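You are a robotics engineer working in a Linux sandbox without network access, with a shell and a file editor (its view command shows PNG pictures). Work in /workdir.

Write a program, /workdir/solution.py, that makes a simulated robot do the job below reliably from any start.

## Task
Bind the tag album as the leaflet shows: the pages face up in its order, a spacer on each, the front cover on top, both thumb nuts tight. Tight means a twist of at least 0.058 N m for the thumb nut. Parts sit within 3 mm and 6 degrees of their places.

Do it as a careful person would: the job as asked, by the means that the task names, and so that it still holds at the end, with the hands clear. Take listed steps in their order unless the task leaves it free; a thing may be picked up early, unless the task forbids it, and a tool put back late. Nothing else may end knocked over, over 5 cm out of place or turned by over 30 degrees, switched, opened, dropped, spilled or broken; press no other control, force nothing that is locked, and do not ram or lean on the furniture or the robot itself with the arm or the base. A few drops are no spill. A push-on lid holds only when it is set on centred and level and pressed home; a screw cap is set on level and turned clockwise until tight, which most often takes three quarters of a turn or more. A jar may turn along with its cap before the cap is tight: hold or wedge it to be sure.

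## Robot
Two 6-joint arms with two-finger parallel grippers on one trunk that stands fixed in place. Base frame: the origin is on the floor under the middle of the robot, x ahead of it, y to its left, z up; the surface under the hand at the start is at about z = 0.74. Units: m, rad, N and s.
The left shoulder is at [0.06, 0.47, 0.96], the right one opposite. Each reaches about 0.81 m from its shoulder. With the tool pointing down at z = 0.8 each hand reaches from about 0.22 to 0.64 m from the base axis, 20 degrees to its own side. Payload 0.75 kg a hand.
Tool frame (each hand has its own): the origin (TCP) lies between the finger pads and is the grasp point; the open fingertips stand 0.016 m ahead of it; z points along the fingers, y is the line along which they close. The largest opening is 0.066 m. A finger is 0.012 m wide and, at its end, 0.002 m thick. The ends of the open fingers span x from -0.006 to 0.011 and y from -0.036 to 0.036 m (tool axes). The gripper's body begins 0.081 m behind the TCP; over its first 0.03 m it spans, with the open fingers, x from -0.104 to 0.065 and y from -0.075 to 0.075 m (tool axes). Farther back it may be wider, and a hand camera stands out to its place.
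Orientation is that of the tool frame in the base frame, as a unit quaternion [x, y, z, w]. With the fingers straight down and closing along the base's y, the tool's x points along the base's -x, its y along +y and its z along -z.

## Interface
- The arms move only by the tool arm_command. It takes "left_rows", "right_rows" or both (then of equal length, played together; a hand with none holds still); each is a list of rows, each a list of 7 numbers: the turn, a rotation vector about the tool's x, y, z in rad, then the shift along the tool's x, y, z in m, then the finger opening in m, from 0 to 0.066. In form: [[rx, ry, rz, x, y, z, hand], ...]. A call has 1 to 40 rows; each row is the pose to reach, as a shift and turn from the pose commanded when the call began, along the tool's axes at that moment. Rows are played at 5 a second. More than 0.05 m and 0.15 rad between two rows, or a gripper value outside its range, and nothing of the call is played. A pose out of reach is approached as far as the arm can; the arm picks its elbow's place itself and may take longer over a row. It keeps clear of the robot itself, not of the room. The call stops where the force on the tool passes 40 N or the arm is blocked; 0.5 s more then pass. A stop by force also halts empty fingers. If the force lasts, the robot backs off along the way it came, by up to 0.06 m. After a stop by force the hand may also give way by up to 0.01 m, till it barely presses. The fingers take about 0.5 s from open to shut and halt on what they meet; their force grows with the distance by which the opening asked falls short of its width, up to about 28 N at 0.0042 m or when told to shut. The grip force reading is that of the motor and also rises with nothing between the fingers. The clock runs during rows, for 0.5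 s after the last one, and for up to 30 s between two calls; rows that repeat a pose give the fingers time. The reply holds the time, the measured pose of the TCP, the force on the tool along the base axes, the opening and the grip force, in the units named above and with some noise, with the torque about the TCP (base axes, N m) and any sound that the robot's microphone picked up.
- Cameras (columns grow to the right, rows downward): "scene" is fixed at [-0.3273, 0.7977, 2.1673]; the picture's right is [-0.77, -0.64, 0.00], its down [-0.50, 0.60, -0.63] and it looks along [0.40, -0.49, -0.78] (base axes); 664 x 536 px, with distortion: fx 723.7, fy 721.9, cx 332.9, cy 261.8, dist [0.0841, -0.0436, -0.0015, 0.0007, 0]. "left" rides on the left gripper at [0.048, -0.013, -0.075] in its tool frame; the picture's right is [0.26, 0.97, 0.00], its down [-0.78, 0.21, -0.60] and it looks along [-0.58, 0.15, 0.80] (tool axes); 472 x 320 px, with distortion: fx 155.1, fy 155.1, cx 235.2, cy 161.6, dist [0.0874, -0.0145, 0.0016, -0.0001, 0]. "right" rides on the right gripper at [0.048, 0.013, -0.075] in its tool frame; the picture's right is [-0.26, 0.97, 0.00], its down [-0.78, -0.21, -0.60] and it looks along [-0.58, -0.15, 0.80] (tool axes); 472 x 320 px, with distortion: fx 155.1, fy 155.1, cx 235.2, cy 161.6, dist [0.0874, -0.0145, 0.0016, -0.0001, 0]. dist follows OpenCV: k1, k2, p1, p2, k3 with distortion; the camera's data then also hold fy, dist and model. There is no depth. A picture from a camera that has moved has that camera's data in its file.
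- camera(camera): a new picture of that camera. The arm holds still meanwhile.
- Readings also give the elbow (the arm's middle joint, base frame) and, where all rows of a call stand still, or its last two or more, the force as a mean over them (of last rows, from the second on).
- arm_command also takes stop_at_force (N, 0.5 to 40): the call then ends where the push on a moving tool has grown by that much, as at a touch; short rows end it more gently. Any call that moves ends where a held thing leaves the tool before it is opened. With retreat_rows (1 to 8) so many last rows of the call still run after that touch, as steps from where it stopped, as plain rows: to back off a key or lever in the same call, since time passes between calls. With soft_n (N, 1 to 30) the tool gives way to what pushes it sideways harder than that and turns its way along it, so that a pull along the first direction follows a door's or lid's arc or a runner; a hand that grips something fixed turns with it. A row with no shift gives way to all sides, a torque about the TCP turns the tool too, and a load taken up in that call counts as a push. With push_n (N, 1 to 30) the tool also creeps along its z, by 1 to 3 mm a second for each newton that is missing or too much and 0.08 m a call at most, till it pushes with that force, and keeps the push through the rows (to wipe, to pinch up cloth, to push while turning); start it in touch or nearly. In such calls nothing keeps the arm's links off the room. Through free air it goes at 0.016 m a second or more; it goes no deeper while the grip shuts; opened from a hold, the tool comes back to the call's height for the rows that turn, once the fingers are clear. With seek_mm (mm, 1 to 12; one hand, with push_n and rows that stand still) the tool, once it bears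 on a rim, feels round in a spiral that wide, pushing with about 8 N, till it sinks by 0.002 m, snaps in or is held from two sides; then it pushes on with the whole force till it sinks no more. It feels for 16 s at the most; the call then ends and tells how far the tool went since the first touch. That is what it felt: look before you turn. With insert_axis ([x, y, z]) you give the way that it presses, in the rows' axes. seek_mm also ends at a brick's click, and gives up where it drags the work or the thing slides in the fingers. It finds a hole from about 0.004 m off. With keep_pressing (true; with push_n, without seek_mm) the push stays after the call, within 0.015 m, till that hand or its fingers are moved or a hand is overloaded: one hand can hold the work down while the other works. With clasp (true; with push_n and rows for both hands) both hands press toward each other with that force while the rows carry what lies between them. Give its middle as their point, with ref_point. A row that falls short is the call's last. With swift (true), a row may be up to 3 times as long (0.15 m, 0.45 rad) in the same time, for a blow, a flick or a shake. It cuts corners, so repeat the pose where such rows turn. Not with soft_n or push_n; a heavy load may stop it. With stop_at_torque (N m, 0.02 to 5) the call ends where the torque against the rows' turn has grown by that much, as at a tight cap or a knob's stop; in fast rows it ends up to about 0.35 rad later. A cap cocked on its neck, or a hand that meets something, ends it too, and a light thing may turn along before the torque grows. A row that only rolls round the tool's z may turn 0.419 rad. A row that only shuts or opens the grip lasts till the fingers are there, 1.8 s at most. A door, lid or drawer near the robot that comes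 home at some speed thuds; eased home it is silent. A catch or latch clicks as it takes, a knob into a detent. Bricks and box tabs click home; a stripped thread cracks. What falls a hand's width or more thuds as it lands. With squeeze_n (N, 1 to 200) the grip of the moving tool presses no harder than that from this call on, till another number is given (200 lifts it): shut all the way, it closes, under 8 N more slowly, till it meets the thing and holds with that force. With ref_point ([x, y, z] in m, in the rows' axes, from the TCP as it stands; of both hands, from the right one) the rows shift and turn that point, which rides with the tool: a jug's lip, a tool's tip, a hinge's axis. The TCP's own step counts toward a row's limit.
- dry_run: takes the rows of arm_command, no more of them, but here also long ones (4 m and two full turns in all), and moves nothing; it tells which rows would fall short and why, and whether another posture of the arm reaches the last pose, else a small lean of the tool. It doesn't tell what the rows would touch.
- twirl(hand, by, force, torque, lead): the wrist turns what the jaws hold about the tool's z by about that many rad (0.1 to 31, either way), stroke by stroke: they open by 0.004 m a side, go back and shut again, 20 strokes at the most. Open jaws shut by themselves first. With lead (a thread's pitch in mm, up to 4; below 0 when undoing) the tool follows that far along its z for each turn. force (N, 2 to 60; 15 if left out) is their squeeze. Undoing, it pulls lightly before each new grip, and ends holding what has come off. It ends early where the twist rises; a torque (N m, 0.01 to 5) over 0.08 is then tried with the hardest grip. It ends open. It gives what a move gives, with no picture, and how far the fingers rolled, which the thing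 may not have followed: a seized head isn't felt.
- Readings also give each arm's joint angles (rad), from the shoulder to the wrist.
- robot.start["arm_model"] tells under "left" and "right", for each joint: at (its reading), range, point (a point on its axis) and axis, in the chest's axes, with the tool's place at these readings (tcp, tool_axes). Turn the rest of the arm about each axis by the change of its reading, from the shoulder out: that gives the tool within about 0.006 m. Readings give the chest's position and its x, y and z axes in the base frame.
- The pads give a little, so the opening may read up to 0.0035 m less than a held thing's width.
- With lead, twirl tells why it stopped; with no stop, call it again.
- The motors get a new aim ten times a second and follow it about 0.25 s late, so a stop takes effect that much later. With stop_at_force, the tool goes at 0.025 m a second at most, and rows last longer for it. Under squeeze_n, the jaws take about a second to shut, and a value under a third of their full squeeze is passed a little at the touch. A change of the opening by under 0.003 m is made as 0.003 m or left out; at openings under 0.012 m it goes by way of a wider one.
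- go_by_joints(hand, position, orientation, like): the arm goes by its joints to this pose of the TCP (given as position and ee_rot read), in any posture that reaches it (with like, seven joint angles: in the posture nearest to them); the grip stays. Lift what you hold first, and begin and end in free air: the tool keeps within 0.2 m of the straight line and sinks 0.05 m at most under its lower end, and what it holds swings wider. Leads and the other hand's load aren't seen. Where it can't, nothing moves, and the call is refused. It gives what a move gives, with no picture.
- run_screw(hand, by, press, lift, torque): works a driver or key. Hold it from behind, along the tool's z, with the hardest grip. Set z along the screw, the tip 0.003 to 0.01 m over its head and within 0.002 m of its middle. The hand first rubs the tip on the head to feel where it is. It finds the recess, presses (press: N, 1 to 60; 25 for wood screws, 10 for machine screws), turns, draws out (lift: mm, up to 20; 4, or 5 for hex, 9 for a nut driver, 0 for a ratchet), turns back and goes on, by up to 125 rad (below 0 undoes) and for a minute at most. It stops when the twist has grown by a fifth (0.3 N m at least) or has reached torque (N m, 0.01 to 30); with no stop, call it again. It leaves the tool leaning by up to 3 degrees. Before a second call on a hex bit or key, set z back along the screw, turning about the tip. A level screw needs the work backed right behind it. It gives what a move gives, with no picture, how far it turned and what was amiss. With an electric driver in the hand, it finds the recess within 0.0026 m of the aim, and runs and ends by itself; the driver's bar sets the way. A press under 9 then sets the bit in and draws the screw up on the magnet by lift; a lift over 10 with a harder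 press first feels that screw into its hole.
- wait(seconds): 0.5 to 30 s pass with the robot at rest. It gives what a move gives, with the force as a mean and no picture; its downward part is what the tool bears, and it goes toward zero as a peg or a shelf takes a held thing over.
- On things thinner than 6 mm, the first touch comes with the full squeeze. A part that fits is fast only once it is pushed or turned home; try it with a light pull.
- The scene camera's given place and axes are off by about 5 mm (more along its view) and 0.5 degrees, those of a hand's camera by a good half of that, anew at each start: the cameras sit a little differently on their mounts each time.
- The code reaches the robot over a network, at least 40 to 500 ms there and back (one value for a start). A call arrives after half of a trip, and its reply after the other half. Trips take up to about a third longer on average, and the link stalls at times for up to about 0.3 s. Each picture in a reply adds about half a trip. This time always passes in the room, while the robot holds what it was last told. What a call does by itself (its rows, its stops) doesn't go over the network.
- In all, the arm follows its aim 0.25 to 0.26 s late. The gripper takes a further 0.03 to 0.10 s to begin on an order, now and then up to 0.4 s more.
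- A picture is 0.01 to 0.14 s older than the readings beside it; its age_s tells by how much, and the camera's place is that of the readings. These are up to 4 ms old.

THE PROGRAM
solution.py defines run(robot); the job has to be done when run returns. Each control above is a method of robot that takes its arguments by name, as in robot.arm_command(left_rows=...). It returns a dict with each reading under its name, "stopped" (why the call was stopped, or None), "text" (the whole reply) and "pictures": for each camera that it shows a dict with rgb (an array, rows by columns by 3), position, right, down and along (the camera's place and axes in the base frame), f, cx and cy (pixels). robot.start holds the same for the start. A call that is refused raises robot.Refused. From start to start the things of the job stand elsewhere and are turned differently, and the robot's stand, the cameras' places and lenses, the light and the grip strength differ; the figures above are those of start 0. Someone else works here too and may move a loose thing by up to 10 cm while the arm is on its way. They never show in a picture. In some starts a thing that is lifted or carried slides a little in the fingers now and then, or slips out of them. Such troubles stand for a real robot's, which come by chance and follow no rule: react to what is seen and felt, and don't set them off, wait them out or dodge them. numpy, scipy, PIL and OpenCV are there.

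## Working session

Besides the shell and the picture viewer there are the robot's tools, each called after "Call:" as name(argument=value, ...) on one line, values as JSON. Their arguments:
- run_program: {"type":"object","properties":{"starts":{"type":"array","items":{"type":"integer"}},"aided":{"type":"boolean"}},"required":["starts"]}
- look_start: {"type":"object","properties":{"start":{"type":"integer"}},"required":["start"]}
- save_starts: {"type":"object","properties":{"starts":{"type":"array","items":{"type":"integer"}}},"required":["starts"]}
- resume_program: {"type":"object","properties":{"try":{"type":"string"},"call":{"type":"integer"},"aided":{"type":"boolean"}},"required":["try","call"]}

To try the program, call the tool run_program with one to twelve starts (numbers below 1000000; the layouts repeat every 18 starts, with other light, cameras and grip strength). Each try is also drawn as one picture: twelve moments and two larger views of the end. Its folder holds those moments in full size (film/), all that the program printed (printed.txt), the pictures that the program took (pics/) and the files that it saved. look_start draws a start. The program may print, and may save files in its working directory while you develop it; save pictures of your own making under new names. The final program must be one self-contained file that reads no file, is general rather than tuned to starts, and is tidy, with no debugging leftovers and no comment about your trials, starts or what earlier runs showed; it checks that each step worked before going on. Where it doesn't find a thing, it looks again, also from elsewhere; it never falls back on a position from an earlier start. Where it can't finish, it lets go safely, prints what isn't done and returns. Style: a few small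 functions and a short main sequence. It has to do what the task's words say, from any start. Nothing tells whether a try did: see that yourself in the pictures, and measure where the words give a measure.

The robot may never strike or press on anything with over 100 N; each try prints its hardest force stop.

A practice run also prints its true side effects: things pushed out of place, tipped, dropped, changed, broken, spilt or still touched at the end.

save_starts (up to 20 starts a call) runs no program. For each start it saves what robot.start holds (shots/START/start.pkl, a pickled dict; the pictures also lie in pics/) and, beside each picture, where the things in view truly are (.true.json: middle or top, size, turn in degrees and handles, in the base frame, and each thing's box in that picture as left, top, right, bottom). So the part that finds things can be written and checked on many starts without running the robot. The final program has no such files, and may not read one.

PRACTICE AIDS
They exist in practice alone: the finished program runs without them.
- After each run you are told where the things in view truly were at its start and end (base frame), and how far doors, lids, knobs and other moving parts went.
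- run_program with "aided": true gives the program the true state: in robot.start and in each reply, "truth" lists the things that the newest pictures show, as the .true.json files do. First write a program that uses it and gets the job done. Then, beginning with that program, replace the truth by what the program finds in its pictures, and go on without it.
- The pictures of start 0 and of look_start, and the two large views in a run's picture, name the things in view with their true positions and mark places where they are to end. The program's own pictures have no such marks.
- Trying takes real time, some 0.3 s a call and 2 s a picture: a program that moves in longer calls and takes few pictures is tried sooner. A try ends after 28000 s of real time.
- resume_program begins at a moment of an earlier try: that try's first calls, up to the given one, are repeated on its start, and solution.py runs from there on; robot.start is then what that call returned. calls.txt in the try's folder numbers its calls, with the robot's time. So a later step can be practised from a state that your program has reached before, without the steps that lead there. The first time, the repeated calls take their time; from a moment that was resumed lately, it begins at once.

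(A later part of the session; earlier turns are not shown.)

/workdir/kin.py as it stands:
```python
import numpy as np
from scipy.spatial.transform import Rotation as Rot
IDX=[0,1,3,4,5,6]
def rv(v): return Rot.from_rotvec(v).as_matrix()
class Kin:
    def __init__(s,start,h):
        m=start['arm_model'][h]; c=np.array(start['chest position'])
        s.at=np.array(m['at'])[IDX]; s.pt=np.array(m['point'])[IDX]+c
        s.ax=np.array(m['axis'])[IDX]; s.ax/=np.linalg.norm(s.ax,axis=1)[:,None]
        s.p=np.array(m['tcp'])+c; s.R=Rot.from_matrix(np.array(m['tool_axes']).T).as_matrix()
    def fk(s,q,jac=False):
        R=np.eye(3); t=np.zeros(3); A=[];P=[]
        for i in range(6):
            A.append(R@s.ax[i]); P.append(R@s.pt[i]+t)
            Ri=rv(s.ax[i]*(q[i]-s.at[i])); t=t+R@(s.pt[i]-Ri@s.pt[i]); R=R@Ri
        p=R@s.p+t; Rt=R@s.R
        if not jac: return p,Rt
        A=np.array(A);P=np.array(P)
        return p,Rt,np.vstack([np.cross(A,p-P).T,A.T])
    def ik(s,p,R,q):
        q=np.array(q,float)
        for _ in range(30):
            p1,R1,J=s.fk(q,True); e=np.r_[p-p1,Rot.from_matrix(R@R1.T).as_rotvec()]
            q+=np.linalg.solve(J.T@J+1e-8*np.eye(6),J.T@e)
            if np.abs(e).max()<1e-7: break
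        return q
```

```bash
cd /workdir; cat > t3.py <<'E'
import pickle,numpy as np,sys
np.set_printoptions(precision=1,suppress=True,linewidth=200)
L=pickle.load(open(sys.argv[1]+'/log.pkl','rb'))
n=0
for i,(nm,k,r) in enumerate(L):
    if nm=='note' and k['tag']=='lag':
        n+=1
        if n<56: print(k['h'][0],' '.join('%s%5.1f'%('-0+'[int(s)+1],l*1e3) for s,l in zip(k['sg'],k['lag'])),'| err',k['err']*1e3,'q12',np.round(k['q'][1:3],1),L[i-1][2]['stopped'] or '')
E
python3 t3.py runs/004_start4; python3 - <<'E'
import pickle,numpy as np
from kin import *
L=pickle.load(open('/workdir/runs/004_start4/log.pkl','rb'))
for h in ('left','right'):
    K=Kin(L[0][2],h); q=np.zeros(6)
    R=np.eye(3); t=np.zeros(3)
    for i in range(6):
        print(np.round(R@K.ax[i],3),np.round(R@K.pt[i]+t,4))
        Ri=rv(K.ax[i]*(q[i]-K.at[i])); t=t+R@(K.pt[i]-Ri@K.pt[i]); R=R@Ri
    print(np.round(K.fk(q)[0],4),np.round(K.fk(q)[1],3).tolist())
E
```

```text
r - -1.0 --15.5 +  9.5 - -6.5 --11.4 -  2.6 | err [-1.5 -1.2  4.4] q12 [-0.2  2. ] 
l - -6.1 --11.7 +  8.2 + -2.4 - -6.2 - -2.7 | err [ 0.3 -2.1  4.8] q12 [-0.1  2.4] 
l - -4.7 + 20.7 +  4.2 --12.0 - -2.2 +  5.4 | err [-2.4  1.5 -3.4] q12 [0.2 2.4] 
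l +  2.2 + 17.7 - -9.7 --11.3 +  4.2 +  8.5 | err [ 0.6  0.  -0.3] q12 [0.2 2.4] 
l + -1.0 --15.7 - -4.2 + -2.6 +  1.2 +  4.8 | err [ 2.1 -2.6  3.8] q12 [0.1 2.3] 
l +  3.0 --13.2 + 12.4 + -1.9 --12.2 + 11.4 | err [0.1 1.4 0.6] q12 [0.1 2.4] 
l - -3.2 + 12.2 - -7.3 + -8.5 +  3.4 -  4.6 | err [-1.9 -0.4 -6.8] q12 [0.2 2.1] 
l 0  1.3 +  9.4 + 12.1 --19.5 --10.1 + 19.2 | err [ 0.   1.2 -0.5] q12 [0.3 2.1] 
l +  3.5 + 13.1 - -3.1 --14.9 + -3.8 + 10.8 | err [1.2 0.4 1.7] q12 [0.4 2. ] 
l +  2.4 --21.8 - -4.1 + -9.1 + -0.8 +  7.7 | err [ 0.9 -1.3  2.8] q12 [0.3 2. ] 
l +  2.0 --20.8 +  9.2 + -6.5 - -7.6 + 10.7 | err [-0.8  0.7 -0.4] q12 [0.3 2.1] 
l - -1.2 + 10.6 - -7.4 +-10.2 +  1.4 -  4.4 | err [-0.9  0.9 -5.1] q12 [0.5 1.6] 
l +  0.6 + 10.5 +  6.3 --11.2 - -5.4 +  6.7 | err [-1.1 -0.5 -0.8] q12 [0.6 1.7] 
l +  2.0 +  7.2 - -2.7 + -5.5 + -2.4 +  6.7 | err [ 1.4 -0.2  0.4] q12 [0.6 1.6] 
l +  4.3 --26.4 --10.2 --13.9 +  5.7 + 14.0 | err [0.6 0.8 2.5] q12 [0.6 1.6] 
l +  3.5 --28.3 + 10.3 + -9.2 - -5.7 +  6.3 | err [ 0.1 -1.   0. ] q12 [0.5 1.7] 
l +  1.9 --20.3 + 12.1 -  3.8 --11.6 - -6.9 | err [2.4 0.7 3.5] q12 [0.4 2. ] 
l - -1.6 + 13.9 +  6.4 +  5.9 - -4.0 + -0.4 | err [-1.3  1.9 -4.5] q12 [0.4 2. ] 
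l - -1.4 + 10.4 - -4.0 - -1.8 + -4.5 - -2.8 | err [0.2 0.  0. ] q12 [0.6 1.7] 
l 0 -0.8 --26.0 +  9.0 + -1.4 - -9.1 +  4.1 | err [-0.4 -0.9  2. ] q12 [0.6 1.7] 
l - -2.1 +  8.5 - -0.5 - -3.9 + -4.9 -  0.2 | err [ 0.6  0.4 -2.4] q12 [0.8 1.2] 
l - -1.5 --36.2 + 12.1 +  1.0 --10.7 +  1.7 | err [-1.2  0.4 -2.1] q12 [0.8 1.2] 
l 0 -1.4 --36.5 -  0.5 0 -2.4 + -4.4 +  2.6 | err [ 0.5 -1.1  1.4] q12 [0.7 1.1] 
l +  2.7 +  7.7 - -1.0 -  2.1 --10.1 - -7.9 | err [1.  0.4 0.2] q12 [0.7 1.3] 
l - -4.1 + 11.0 +  9.5 +  7.9 - -6.5 - -7.3 | err [-1.2  0.3 -0.1] q12 [0.7 1.3] 
l +  4.2 + 11.4 - -7.2 - -0.1 +  1.4 +  3.5 | err [1.  0.7 0.3] q12 [0.7 1.2] 
l +  3.3 + 11.5 --10.4 0 -0.1 +  4.4 +  3.1 | err [-0.6  0.  -0.8] q12 [0.8 1.2] 
l - -3.6 --32.3 + 10.5 0  4.1 - -7.9 - -6.9 | err [ 0.5 -0.1  0.6] q12 [0.7 1.2] 
l - -5.7 --33.5 + 11.9 + 12.2 - -8.8 --10.3 | err [-0.2 -0.3 -0.2] q12 [0.7 1.3] 
l - -4.5 + 10.7 - -6.3 + 10.4 +  2.0 - -6.5 | err [0.4 0.  0.3] q12 [0.7 1.3] 
l +  1.8 --33.2 + 11.3 -  3.8 --10.5 +  1.7 | err [-0.1  0.8 -0.3] q12 [0.7 1.3] 
l +  3.4 --32.8 + 13.8 +  3.5 --10.0 +  1.6 | err [-0.  -1.2  0.9] q12 [0.7 1.3] 
l - -2.5 +  6.7 - -1.4 - -0.5 + -2.4 - -1.8 | err [ 0.6  0.5 -1.3] q12 [0.7 1.3] 
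l 0 -2.0 --33.5 - -3.6 +  3.6 + -0.3 +  3.1 | err [-0.3 -0.3  0.8] q12 [0.7 1.3] 
l +  3.4 + 10.9 +  6.6 - -0.1 - -4.2 - -0.6 | err [-0.   1.3 -1.1] q12 [0.7 1.3] 
l +  2.0 + 10.7 - -9.5 -  0.7 +  4.6 +  3.4 | err [-0.3 -0.6  0.1] q12 [0.7 1.3] 
l - -5.5 --32.0 +  8.7 + 10.8 - -5.9 - -9.4 | err [-0.3 -0.3  0.5] q12 [0.7 1.3] 
l - -3.0 --33.8 + 10.9 +  7.4 - -8.9 - -7.8 | err [ 0.5  0.5 -0.3] q12 [0.7 1.3] 
l +  1.9 +  8.6 - -4.9 -  1.9 +  0.8 + -4.3 | err [ 0.2 -0.5  0. ] q12 [0.7 1.3] 
l - -0.1 +  9.1 - -3.0 +  2.9 +  0.6 -  0.5 | err [ 1.  -0.1  0.8] q12 [0.7 1.3] 
l +  1.3 --30.8 +  6.7 -  1.7 - -2.9 + -1.2 | err [-1.4  0.1 -0.4] q12 [0.7 1.3] 
l +  1.9 --32.3 + 10.2 -  1.6 --10.4 +  2.8 | err [-0.1  0.6  0.2] q12 [0.7 1.3] 
l -  0.1 + 10.8 - -7.0 +  1.7 +  3.5 - -0.0 | err [ 1.2 -0.4  0. ] q12 [0.7 1.3] 
l +  2.5 0  6.8 0  0.6 -  1.8 + -3.4 +  4.9 | err [-0.  -0.6  0. ] q12 [0.7 1.3] 
l - -1.1 --35.6 + 15.7 +  3.4 --13.3 - -0.4 | err [ 0.7 -0.9 -0.2] q12 [0.7 1.3] 
l +  3.0 --35.0 + 12.8 -  2.5 - -7.8 - -6.7 | err [ 0.4  0.  -0.5] q12 [0.7 1.3] 
l - -2.1 +  9.1 - -8.5 +  4.0 +  4.9 +  2.5 | err [-0.8 -0.1 -0.6] q12 [0.7 1.3] 
l +  3.3 +  9.8 - -7.5 -  0.7 +  3.0 +  2.9 | err [0.5 0.3 0.7] q12 [0.8 1.1] 
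l - -2.5 +  2.6 +  9.0 +  7.2 - -2.4 + -0.1 | err [-0.4  0.2 -3.9] q12 [0.8 1.1] 
l 0 -2.2 --39.2 0  8.9 -  4.1 + -8.2 +  2.8 | err [-0.6  2.9  0.6] q12 [0.8 1.1] 
l +  2.9 +  3.2 + 10.9 +  3.8 - -9.1 +  4.2 | err [-0.3 -2.6  0.2] q12 [0.8 1.1] 
l 0  0.6 --33.7 +  8.8 -  8.7 + -3.7 +  2.0 | err [0.6 1.  2.5] q12 [0.8 1.1] 
l -  2.5 --13.6 +  4.8 + -4.3 +  6.7 - -0.2 | err [-1.3 -2.2  4.8] q12 [-0.2  2. ] 
r +  2.6 + 16.7 +  5.4 + -0.4 - -0.7 +  4.7 | err [-1.2  0.3 -4.1] q12 [0.1 2.3] 
r - -1.2 + 16.6 +  9.1 - -8.8 - -8.6 -  1.6 | err [ 0.3 -0.3  0.6] q12 [0.2 2.3] 
[ 0.  0. -1.] [0.0599 0.4699 0.9119]
[0. 1. 0.] [0.0599 0.4699 0.9599]
[0. 1. 0.] [0.1194 0.4699 1.2599]
[ 0. -0. -1.] [0.1194 0.4699 1.4599]
[0. 1. 0.] [0.1194 0.4699 1.5599]
[-0. -0. -1.] [0.1194 0.47   1.6646]
[0.1194 0.4699 1.7596] [[1.0, 0.001, -0.001], [-0.001, 1.0, -0.0], [0.001, 0.0, 1.0]]
[0. 0. 1.] [ 0.0599 -0.4701  0.9118]
[-0.  1.  0.] [ 0.0599 -0.4701  0.9599]
[-0.  1.  0.] [ 0.1194 -0.4701  1.2599]
[-0.  0.  1.] [ 0.1194 -0.4701  1.4599]
[-0.  1. -0.] [ 0.1194 -0.4701  1.5599]
[-0.  0.  1.] [ 0.1194 -0.4701  1.6647]
[ 0.1193 -0.4701  1.7597] [[1.0, -0.001, -0.001], [0.001, 1.0, 0.0], [0.001, -0.0, 1.0]]
```

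```bash
cd /workdir; cat > ds.py <<'E'
import pickle,numpy as np
def load(run):
    L=pickle.load(open(run+'/log.pkl','rb')); out=[]; last=L[0][2]; truth=last.get('truth')
    for i,(n,k,r) in enumerate(L):
        if 'left_position' in r: last=r
        if n=='camera':
            c=k['camera']; out.append(dict(i=i,cam=c,pic=r['pictures'][c],read=last,truth=r.get('truth')))
    return L,out
E
python3 - <<'E'
from ds import *
import cv2
L,D=load('runs/004_start4'); print(len(D))
print([ (j,d['cam'][0]) for j,d in enumerate(D)][::10])
def cr(j,x,y,w=150,h=120,s=6):
    im=D[j]['pic']['rgb'][y:y+h,x:x+w]; return cv2.resize(im,None,fx=s,fy=s,interpolation=cv2.INTER_CUBIC)
W=np.vstack([np.hstack([cr(21,165,60),cr(23,165,70)]),np.hstack([cr(2,165,70),cr(15,165,70)])])
cv2.imwrite('v/a.png',W[...,::-1])
E
```

```text
100
[(0, 'l'), (10, 'l'), (20, 'l'), (30, 'l'), (40, 'l'), (50, 'r'), (60, 'r'), (70, 'r'), (80, 'r'), (90, 'r')]
```

View /workdir/v/a.png

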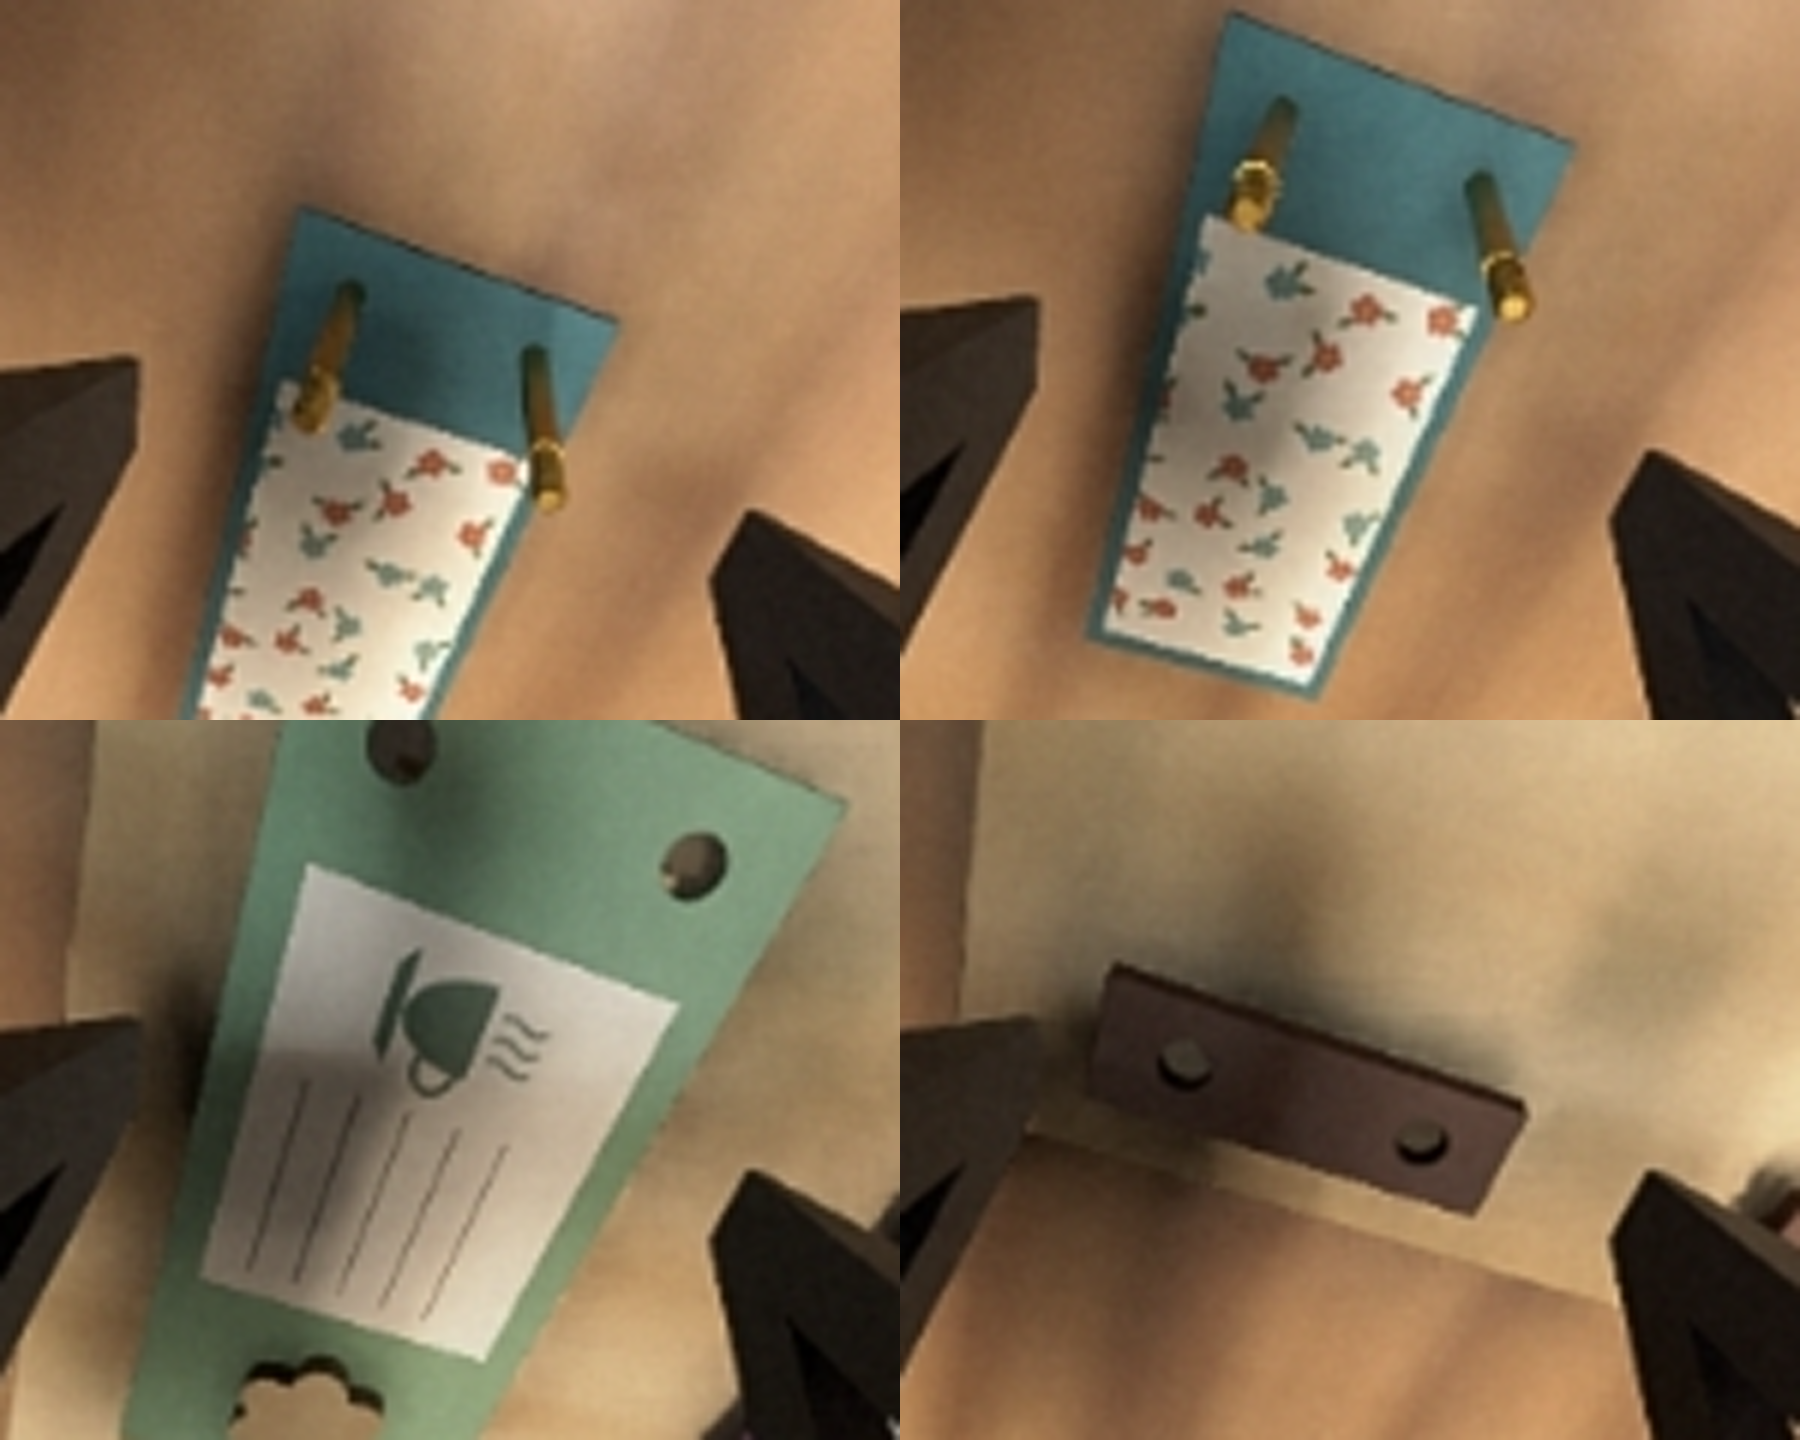

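```bash
cd /workdir; cat > vis0.py <<'E'
import numpy as np, cv2
from scipy.spatial.transform import Rotation as Rot
from scipy.ndimage import map_coordinates
def rv(v): return Rot.from_rotvec(v).as_matrix()
def TR(R=np.eye(3),p=(0,0,0)):
    T=np.eye(4); T[:3,:3]=R; T[:3,3]=p; return T
def inv(T): return TR(T[:3,:3].T,-T[:3,:3].T@T[:3,3])
def app(T,P): return P@T[:3,:3].T+T[:3,3]
def ex(x): return TR(rv(x[3:6]),x[:3])
def lg(T): return np.r_[T[:3,3],Rot.from_matrix(T[:3,:3]).as_rotvec()]
class Pic:
    def __init__(s,d):
        s.d=d; s.rgb=np.asarray(d['rgb']); s.im=s.rgb.astype(np.float32)
        s.T=TR(Rot.from_matrix(np.c_[d['right'],d['down'],d['along']]).as_matrix(),d['position'])
        s.K=np.array([[d['f'],0,d['cx']],[0,d['fy'],d['cy']],[0,0,1]]); s.dist=np.array(d['dist'],float)
    def px(s,P):
        x=P[...,0]/P[...,2]; y=P[...,1]/P[...,2]; k1,k2,p1,p2,k3=s.dist; r=x*x+y*y
        g=1+r*(k1+r*(k2+r*k3))
        return np.stack([s.K[0,0]*(x*g+2*p1*x*y+p2*(r+2*x*x))+s.K[0,2], s.K[1,1]*(y*g+p1*(r+2*y*y)+2*p2*x*y)+s.K[1,2]],-1)
    def at(s,uv):
        sh=uv.shape[:-1]; u=uv.reshape(-1,2)
        return np.stack([map_coordinates(s.im[...,c],[u[:,1],u[:,0]],order=1,mode='nearest') for c in range(3)],-1).reshape(*sh,3)
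    def rect(s,Tco,xr,yr,z,res=0.0002):
        X,Y=np.meshgrid(np.arange(*xr,res),np.arange(yr[1],yr[0],-res))
        uv=s.px(app(Tco,np.stack([X,Y,X*0+z],-1))).astype(np.float32)
        return cv2.remap(s.rgb,uv[...,0],uv[...,1],cv2.INTER_CUBIC)
E
python3 - <<'E'
from ds import *
from vis0 import *
np.set_printoptions(precision=4,suppress=True,linewidth=200)
L,D=load('runs/004_start4')
def tp(t): 
    return TR(rv([0,0,np.radians(t['yaw'])]),[*t['centre'][:2],t['foot_top_z'][0]])
T=L[0][2]['truth']
rows=[]
for j,name,c in((1,'album page',(0.29,0.298)),(6,'album page',(0.39,0.298)),(61,'front cover',(0.498,-0.322)),(22,'back cover',(0.362,0))):
    t=min([t for t in T if t['name']==name],key=lambda t:np.hypot(*(np.array(t['centre'][:2])-c)))
    p=Pic(D[j]['pic']); Tco=inv(p.T)@tp(t)
    im=p.rect(Tco,(-0.1,0.1),(-0.05,0.05),0.0025,0.00025)
    for x in range(0,800,40): cv2.line(im,(x,0),(x,400),(255,0,255) if x==400 else (90,90,90),1)
    for y in range(0,400,40): cv2.line(im,(0,y),(800,y),(255,0,255) if y==200 else (90,90,90),1)
    rows.append(im)
cv2.imwrite('v/a.png',np.vstack([np.hstack(rows[:2]),np.hstack(rows[2:])])[...,::-1])
E
```

```text
(no output)
```

View /workdir/v/a.png

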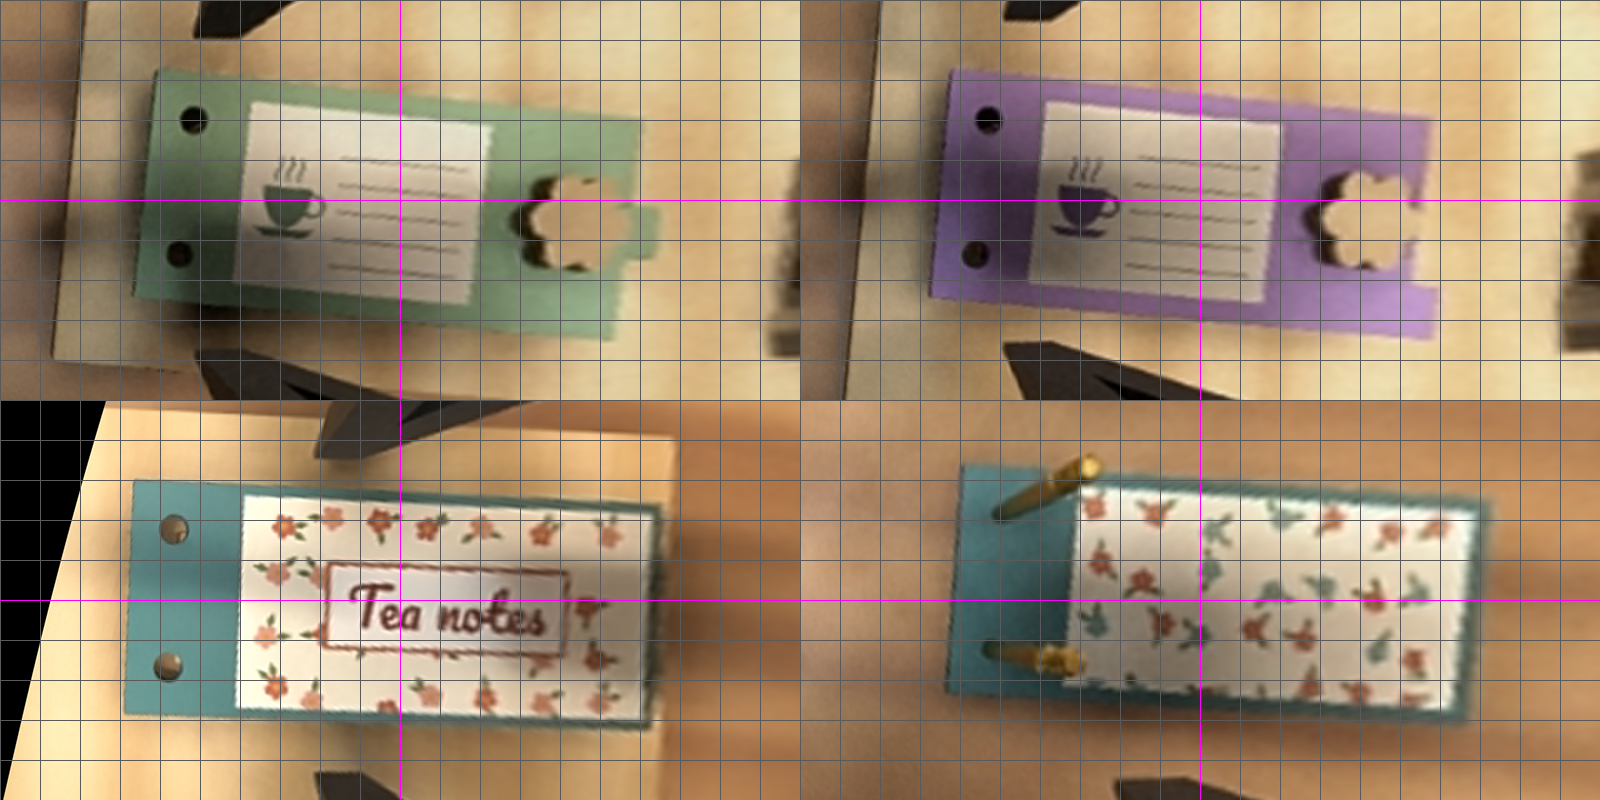

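```bash
cd /workdir; cat > ba.py <<'E'
from ds import *
from vis0 import *
from scipy.optimize import least_squares
np.set_printoptions(precision=2,suppress=True,linewidth=200)
G=dict(page=dict(x0=-10,x1=115,w=29,hy=17,hr=3.5,l0=14,l1=76,lw=23,t=2.5),
       cover=dict(x0=-10,x1=125,w=29,hy=17,hr=3.5,l0=17,l1=122,lw=26,t=3),
       back=dict(x0=-10,x1=125,w=29,hy=17,hr=3.5,l0=17,l1=122,lw=26,t=3),
       spacer=dict(x0=-9,x1=9,w=29,hy=17,hr=3.5,t=5))
def seg(a,b,n,k,drop):
    a=np.array(a,float);b=np.array(b,float); s=((np.arange(n)+1)/(n+1))[:,None]; d=(b-a)/np.linalg.norm(b-a)
    return np.c_[a+(b-a)*s,np.zeros(n),np.tile([d[1],-d[0],0],(n,1)),np.full(n,k),np.full(n,drop)]
def model(kind,g):
    E=[]; x0,x1,w,t=g['x0'],g['x1'],g['w'],g['t']; n=6 if kind=='spacer' else 30
    E+=[seg((x0,-w),(x1,-w),n,0,t),seg((x1,w),(x0,w),n,0,t),seg((x0,w),(x0,-w),16,0,t)]
    if kind=='page': E+=[seg((x1,14),(x1,w),3,0,t),seg((x1,-w),(x1,-14),3,0,t)]
    else: E+=[seg((x1,-w),(x1,w),16,0,t)]
    if kind!='back':
        a=np.arange(12)*np.pi/6
        for s in(-1,1): E.append(np.c_[g['hr']*np.cos(a),s*g['hy']+g['hr']*np.sin(a),0*a,-np.cos(a),-np.sin(a),0*a,0*a,0*a])
    if kind!='spacer':
        c=[(g['l0'],-g['lw']),(g['l1'],-g['lw']),(g['l1'],g['lw']),(g['l0'],g['lw'])]
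        E+=[seg(c[i],c[(i+1)%4],(22,14)[i%2],1,0) for i in range(4)]
    E=np.vstack(E); E[:,:3]*=1e-3; E[:,7]*=1e-3; return E
def place(E,T):
    eye=inv(T)[:3,3]; P=E[:,:3].copy(); side=((eye-P)*E[:,3:6]).sum(1)>0
    P[side,2]-=E[side,7]; return P,side&(E[:,7]>0)
def chroma(c):
    l=np.log(c+8); m=l.mean(-1,keepdims=True); return np.concatenate([l-m,m*0.12],-1)
def measure(p,E,T,reach):
    P,side=place(E,T); tan=np.cross([0,0,1],E[:,3:6])
    uv=p.px(app(T,P)); d=p.px(app(T,P+tan*1e-4))-uv; d/=np.linalg.norm(d,axis=1)[:,None]
    n=np.c_[d[:,1],-d[:,0]]; n*=np.sign(((p.px(app(T,P+E[:,3:6]*1e-4))-uv)*n).sum(1))[:,None]
    t=np.arange(-reach-2.5,reach+2.51,0.5)
    I=sum(p.at(uv[:,None]+n[:,None]*t[None,:,None]+d[:,None]*o) for o in(-0.7,0.7))/2
    ins=p.at(p.px(app(T,E[:,:3]-E[:,3:6]*np.where(E[:,6]==1,0.004,0.0018)[:,None])))
    C=chroma(I); ref=np.zeros((len(E),4))
    for k in np.unique(E[:,6]): ref[E[:,6]==k]=np.median(chroma(ins[E[:,6]==k]),0)
    m=np.exp(-((C-ref[:,None])**2).sum(-1)/(2*0.11**2))
    idx=np.arange(5,len(t)-5)
    sc=sum(m[:,idx-k]-m[:,idx+k] for k in(1,2,3))/3*np.exp(-0.5*(t[idx]/(reach+1))**2)
    b=idx[sc.argmax(1)]; r=np.arange(len(E)); best=sc.max(1)
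    g=np.linalg.norm(I[:,2:]-I[:,:-2],axis=-1); g=np.pad(g,((0,0),(1,1)))
    w=b[:,None]+np.arange(-2,3); b=w[r,g[r[:,None],w].argmax(1)]
    W=I[r[:,None],b[:,None]+np.arange(-3,4)]; dc=W[:,0]-W[:,-1]
    a=((W-W[:,-1:])*dc[:,None]).sum(-1)/((dc**2).sum(-1)[:,None]+1e-6)
    off=t[b]-1.5+0.5*(a.sum(1)-0.5)
    ok=(best>0.25)&(np.linalg.norm(dc,axis=1)>12)&(uv>3).all(1)&(uv<np.array(p.im.shape[1::-1])-4).all(1)&(np.minimum(W[:,0].max(1),255)>35)&((W[:,-1].max(1)>45)|(np.abs(E[:,3:5]).min(1)>0.01))
    return uv+n*off[:,None],n,ok,side
def fit(p,E,T,reaches=(10,6,3,2,2)):
    for reach in reaches:
        m,n,ok,side=measure(p,E,T,reach); P=place(E,T)[0]
        f=lambda x:np.r_[((p.px(app(T@ex(x),P))-m)*n).sum(1)[ok],x/np.array([.01]*3+[.05]*3)*0.3]
        s=least_squares(f,np.zeros(6),loss='cauchy',f_scale=max(0.3,reach/6),x_scale=[1e-3]*3+[1e-2]*3); T=T@ex(s.x)
    r=s.fun[:-6]
    return T,dict(m=m,n=n,ok=ok,side=side,rms=np.median(np.abs(r)) if len(r) else 9,good=(np.abs(r)<0.6).sum()/len(E))
KIND={'album page':'page','front cover':'cover','back cover':'back','spine spacer':'spacer'}
def tp(t):
    k=KIND[t['name']]; return TR(rv([0,0,np.radians(t['yaw'])]),[*t['centre'][:2],t['foot_top_z'][0]+G[k]['t']*1e-3])@TR(p=[0 if k=='spacer' else -0.0575,0,0])
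if __name__=='__main__':
    L,D=load('runs/004_start4'); TT=[t for t in L[0][2]['truth'] if t['name'] in KIND]
    obs=[]
    for j,d in enumerate(D):
        p=Pic(d['pic']); h=d['cam']; tool=TR(Rot.from_quat(d['read'][h+'_ee_rot']).as_matrix(),d['read'][h+'_position'])
        Tc=tool@TR(rv([0,0,{'left':-0.09,'right':-0.04}[h]]))@inv(tool)@p.T
        for i,t in enumerate(TT):
            k=KIND[t['name']]; T=inv(Tc)@tp(t)
            if np.linalg.norm((inv(tool)@tp(t))[:2,3])>0.07: continue
            T,info=fit(p,model(k,G[k]),T)
            if info['good']>0.5: obs.append((j,i,k,T,info))
            else: print('bad',j,k,info['good'])
    print(len(obs))
    for k in G:
        O=[o for o in obs if o[2]==k]; names=[a for a in G[k] if a not in('w','t') and not(k=='back' and a in('hy','hr','x0')) and not (k=='spacer' and a=='x0')]
        pics=[Pic(D[o[0]]['pic']) for o in O]
        for it in range(3):
            from scipy.sparse import lil_matrix
            def f(x):
                g=dict(G[k]); g.update(zip(names,x[:len(names)]))
                if k=='spacer': g['x0']=-g['x1']
                E=model(k,g); out=[]
                for a,(o,p) in enumerate(zip(O,pics)):
                    T=o[3]@ex(x[len(names)+6*a:][:6]*[1e-3,1e-3,1e-3,1e-2,1e-2,1e-2]); I=o[4]
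                    out.append(((p.px(app(T,place(E,o[3])[0]))-I['m'])*I['n']).sum(1)*I['ok']*np.where(I['side'],0.2 if k!='spacer' else 1,1))
                return np.concatenate(out)
            n=len(model(k,G[k])); S=lil_matrix((n*len(O),len(names)+6*len(O))); S[:,:len(names)]=1
            for a in range(len(O)): S[a*n:(a+1)*n,len(names)+6*a:len(names)+6*a+6]=1
            s=least_squares(f,np.r_[[G[k][a] for a in names],np.zeros(6*len(O))],loss='cauchy',f_scale=0.3,jac_sparsity=S,max_nfev=30)
            G[k].update(zip(names,s.x[:len(names)]))
            if k=='spacer': G[k]['x0']=-G[k]['x1']
            O=[(o[0],o[1],k,*fit(p,model(k,G[k]),o[3]@ex(s.x[len(names)+6*a:][:6]*[1e-3,1e-3,1e-3,1e-2,1e-2,1e-2]),(2,2))) for a,(o,p) in enumerate(zip(O,pics))]
        print(k,len(O),{a:round(float(b),2) for a,b in G[k].items()},np.median([o[4]['rms'] for o in O]),np.median([o[4]['good'] for o in O]))
        obs=[o for o in obs if o[2]!=k]+O
    pickle.dump((G,obs),open('ba.pkl','wb'))
E
time python3 ba.py
```

```text
bad 15 spacer 0.10294117647058823
bad 17 spacer 0.1323529411764706
bad 19 spacer 0.5
bad 23 back 0.4878048780487805
bad 28 back 0.4451219512195122
bad 45 back 0.4878048780487805
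bad 48 back 0.47560975609756095
bad 63 cover 0.4946808510638298
bad 64 spacer 0.5
bad 66 spacer 0.45588235294117646
bad 67 spacer 0.47058823529411764
bad 77 back 0.4817073170731707
84
page 25 {'x0': -10.27, 'x1': 115.92, 'w': 29.0, 'hy': 17.1, 'hr': 3.45, 'l0': 14.01, 'l1': 76.2, 'lw': 23.22, 't': 2.5} 0.08281862116389735 0.9101123595505618
cover 4 {'x0': -10.38, 'x1': 125.06, 'w': 29.0, 'hy': 17.01, 'hr': 3.59, 'l0': 17.06, 'l1': 122.03, 'lw': 26.19, 't': 3.0} 0.10457716488570365 0.7792553191489362
back 51 {'x0': -10.0, 'x1': 123.89, 'w': 29.0, 'hy': 17.0, 'hr': 3.5, 'l0': 19.5, 'l1': 123.94, 'lw': 25.12, 't': 3.0} 0.08083841524707872 0.8841463414634146
spacer 4 {'x0': -8.94, 'x1': 8.94, 'w': 29.0, 'hy': 16.9, 'hr': 3.53, 't': 5.0} 0.1029799066277021 0.6029411764705882
real	0m15.805s
user	0m15.756s
sys	0m0.196s
```

```bash
cd /workdir; cat > t4.py <<'E'
from ba import *
import ba
G,obs=pickle.load(open('ba.pkl','rb')); L,D=load('runs/004_start4')
ims=[]
for o in [o for o in obs if o[2]=='back'][0:50:12][:3]+[o for o in obs if o[2]=='spacer'][:1]:
    p=Pic(D[o[0]]['pic']); I=o[4]; c=I['m'].mean(0).astype(int); x,y=max(c[0]-55,0),max(c[1]-55,0)
    im=cv2.resize(p.rgb[y:y+110,x:x+110],None,fx=7,fy=7,interpolation=cv2.INTER_CUBIC)
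    E=model(o[2],G[o[2]]); uv=p.px(app(o[3],place(E,o[3])[0]))
    for a,b,k in zip(uv,I['m'],I['ok']):
        cv2.circle(im,tuple(((a-[x,y]+0.5)*7).astype(int)),1,(255,0,255),-1)
        if k: cv2.circle(im,tuple(((b-[x,y]+0.5)*7).astype(int)),2,(0,255,0),1)
    ims.append(im)
cv2.imwrite('v/a.png',np.vstack([np.hstack(ims[:2]),np.hstack(ims[2:])])[...,::-1])
E
python3 t4.py
```

```text
(no output)
```

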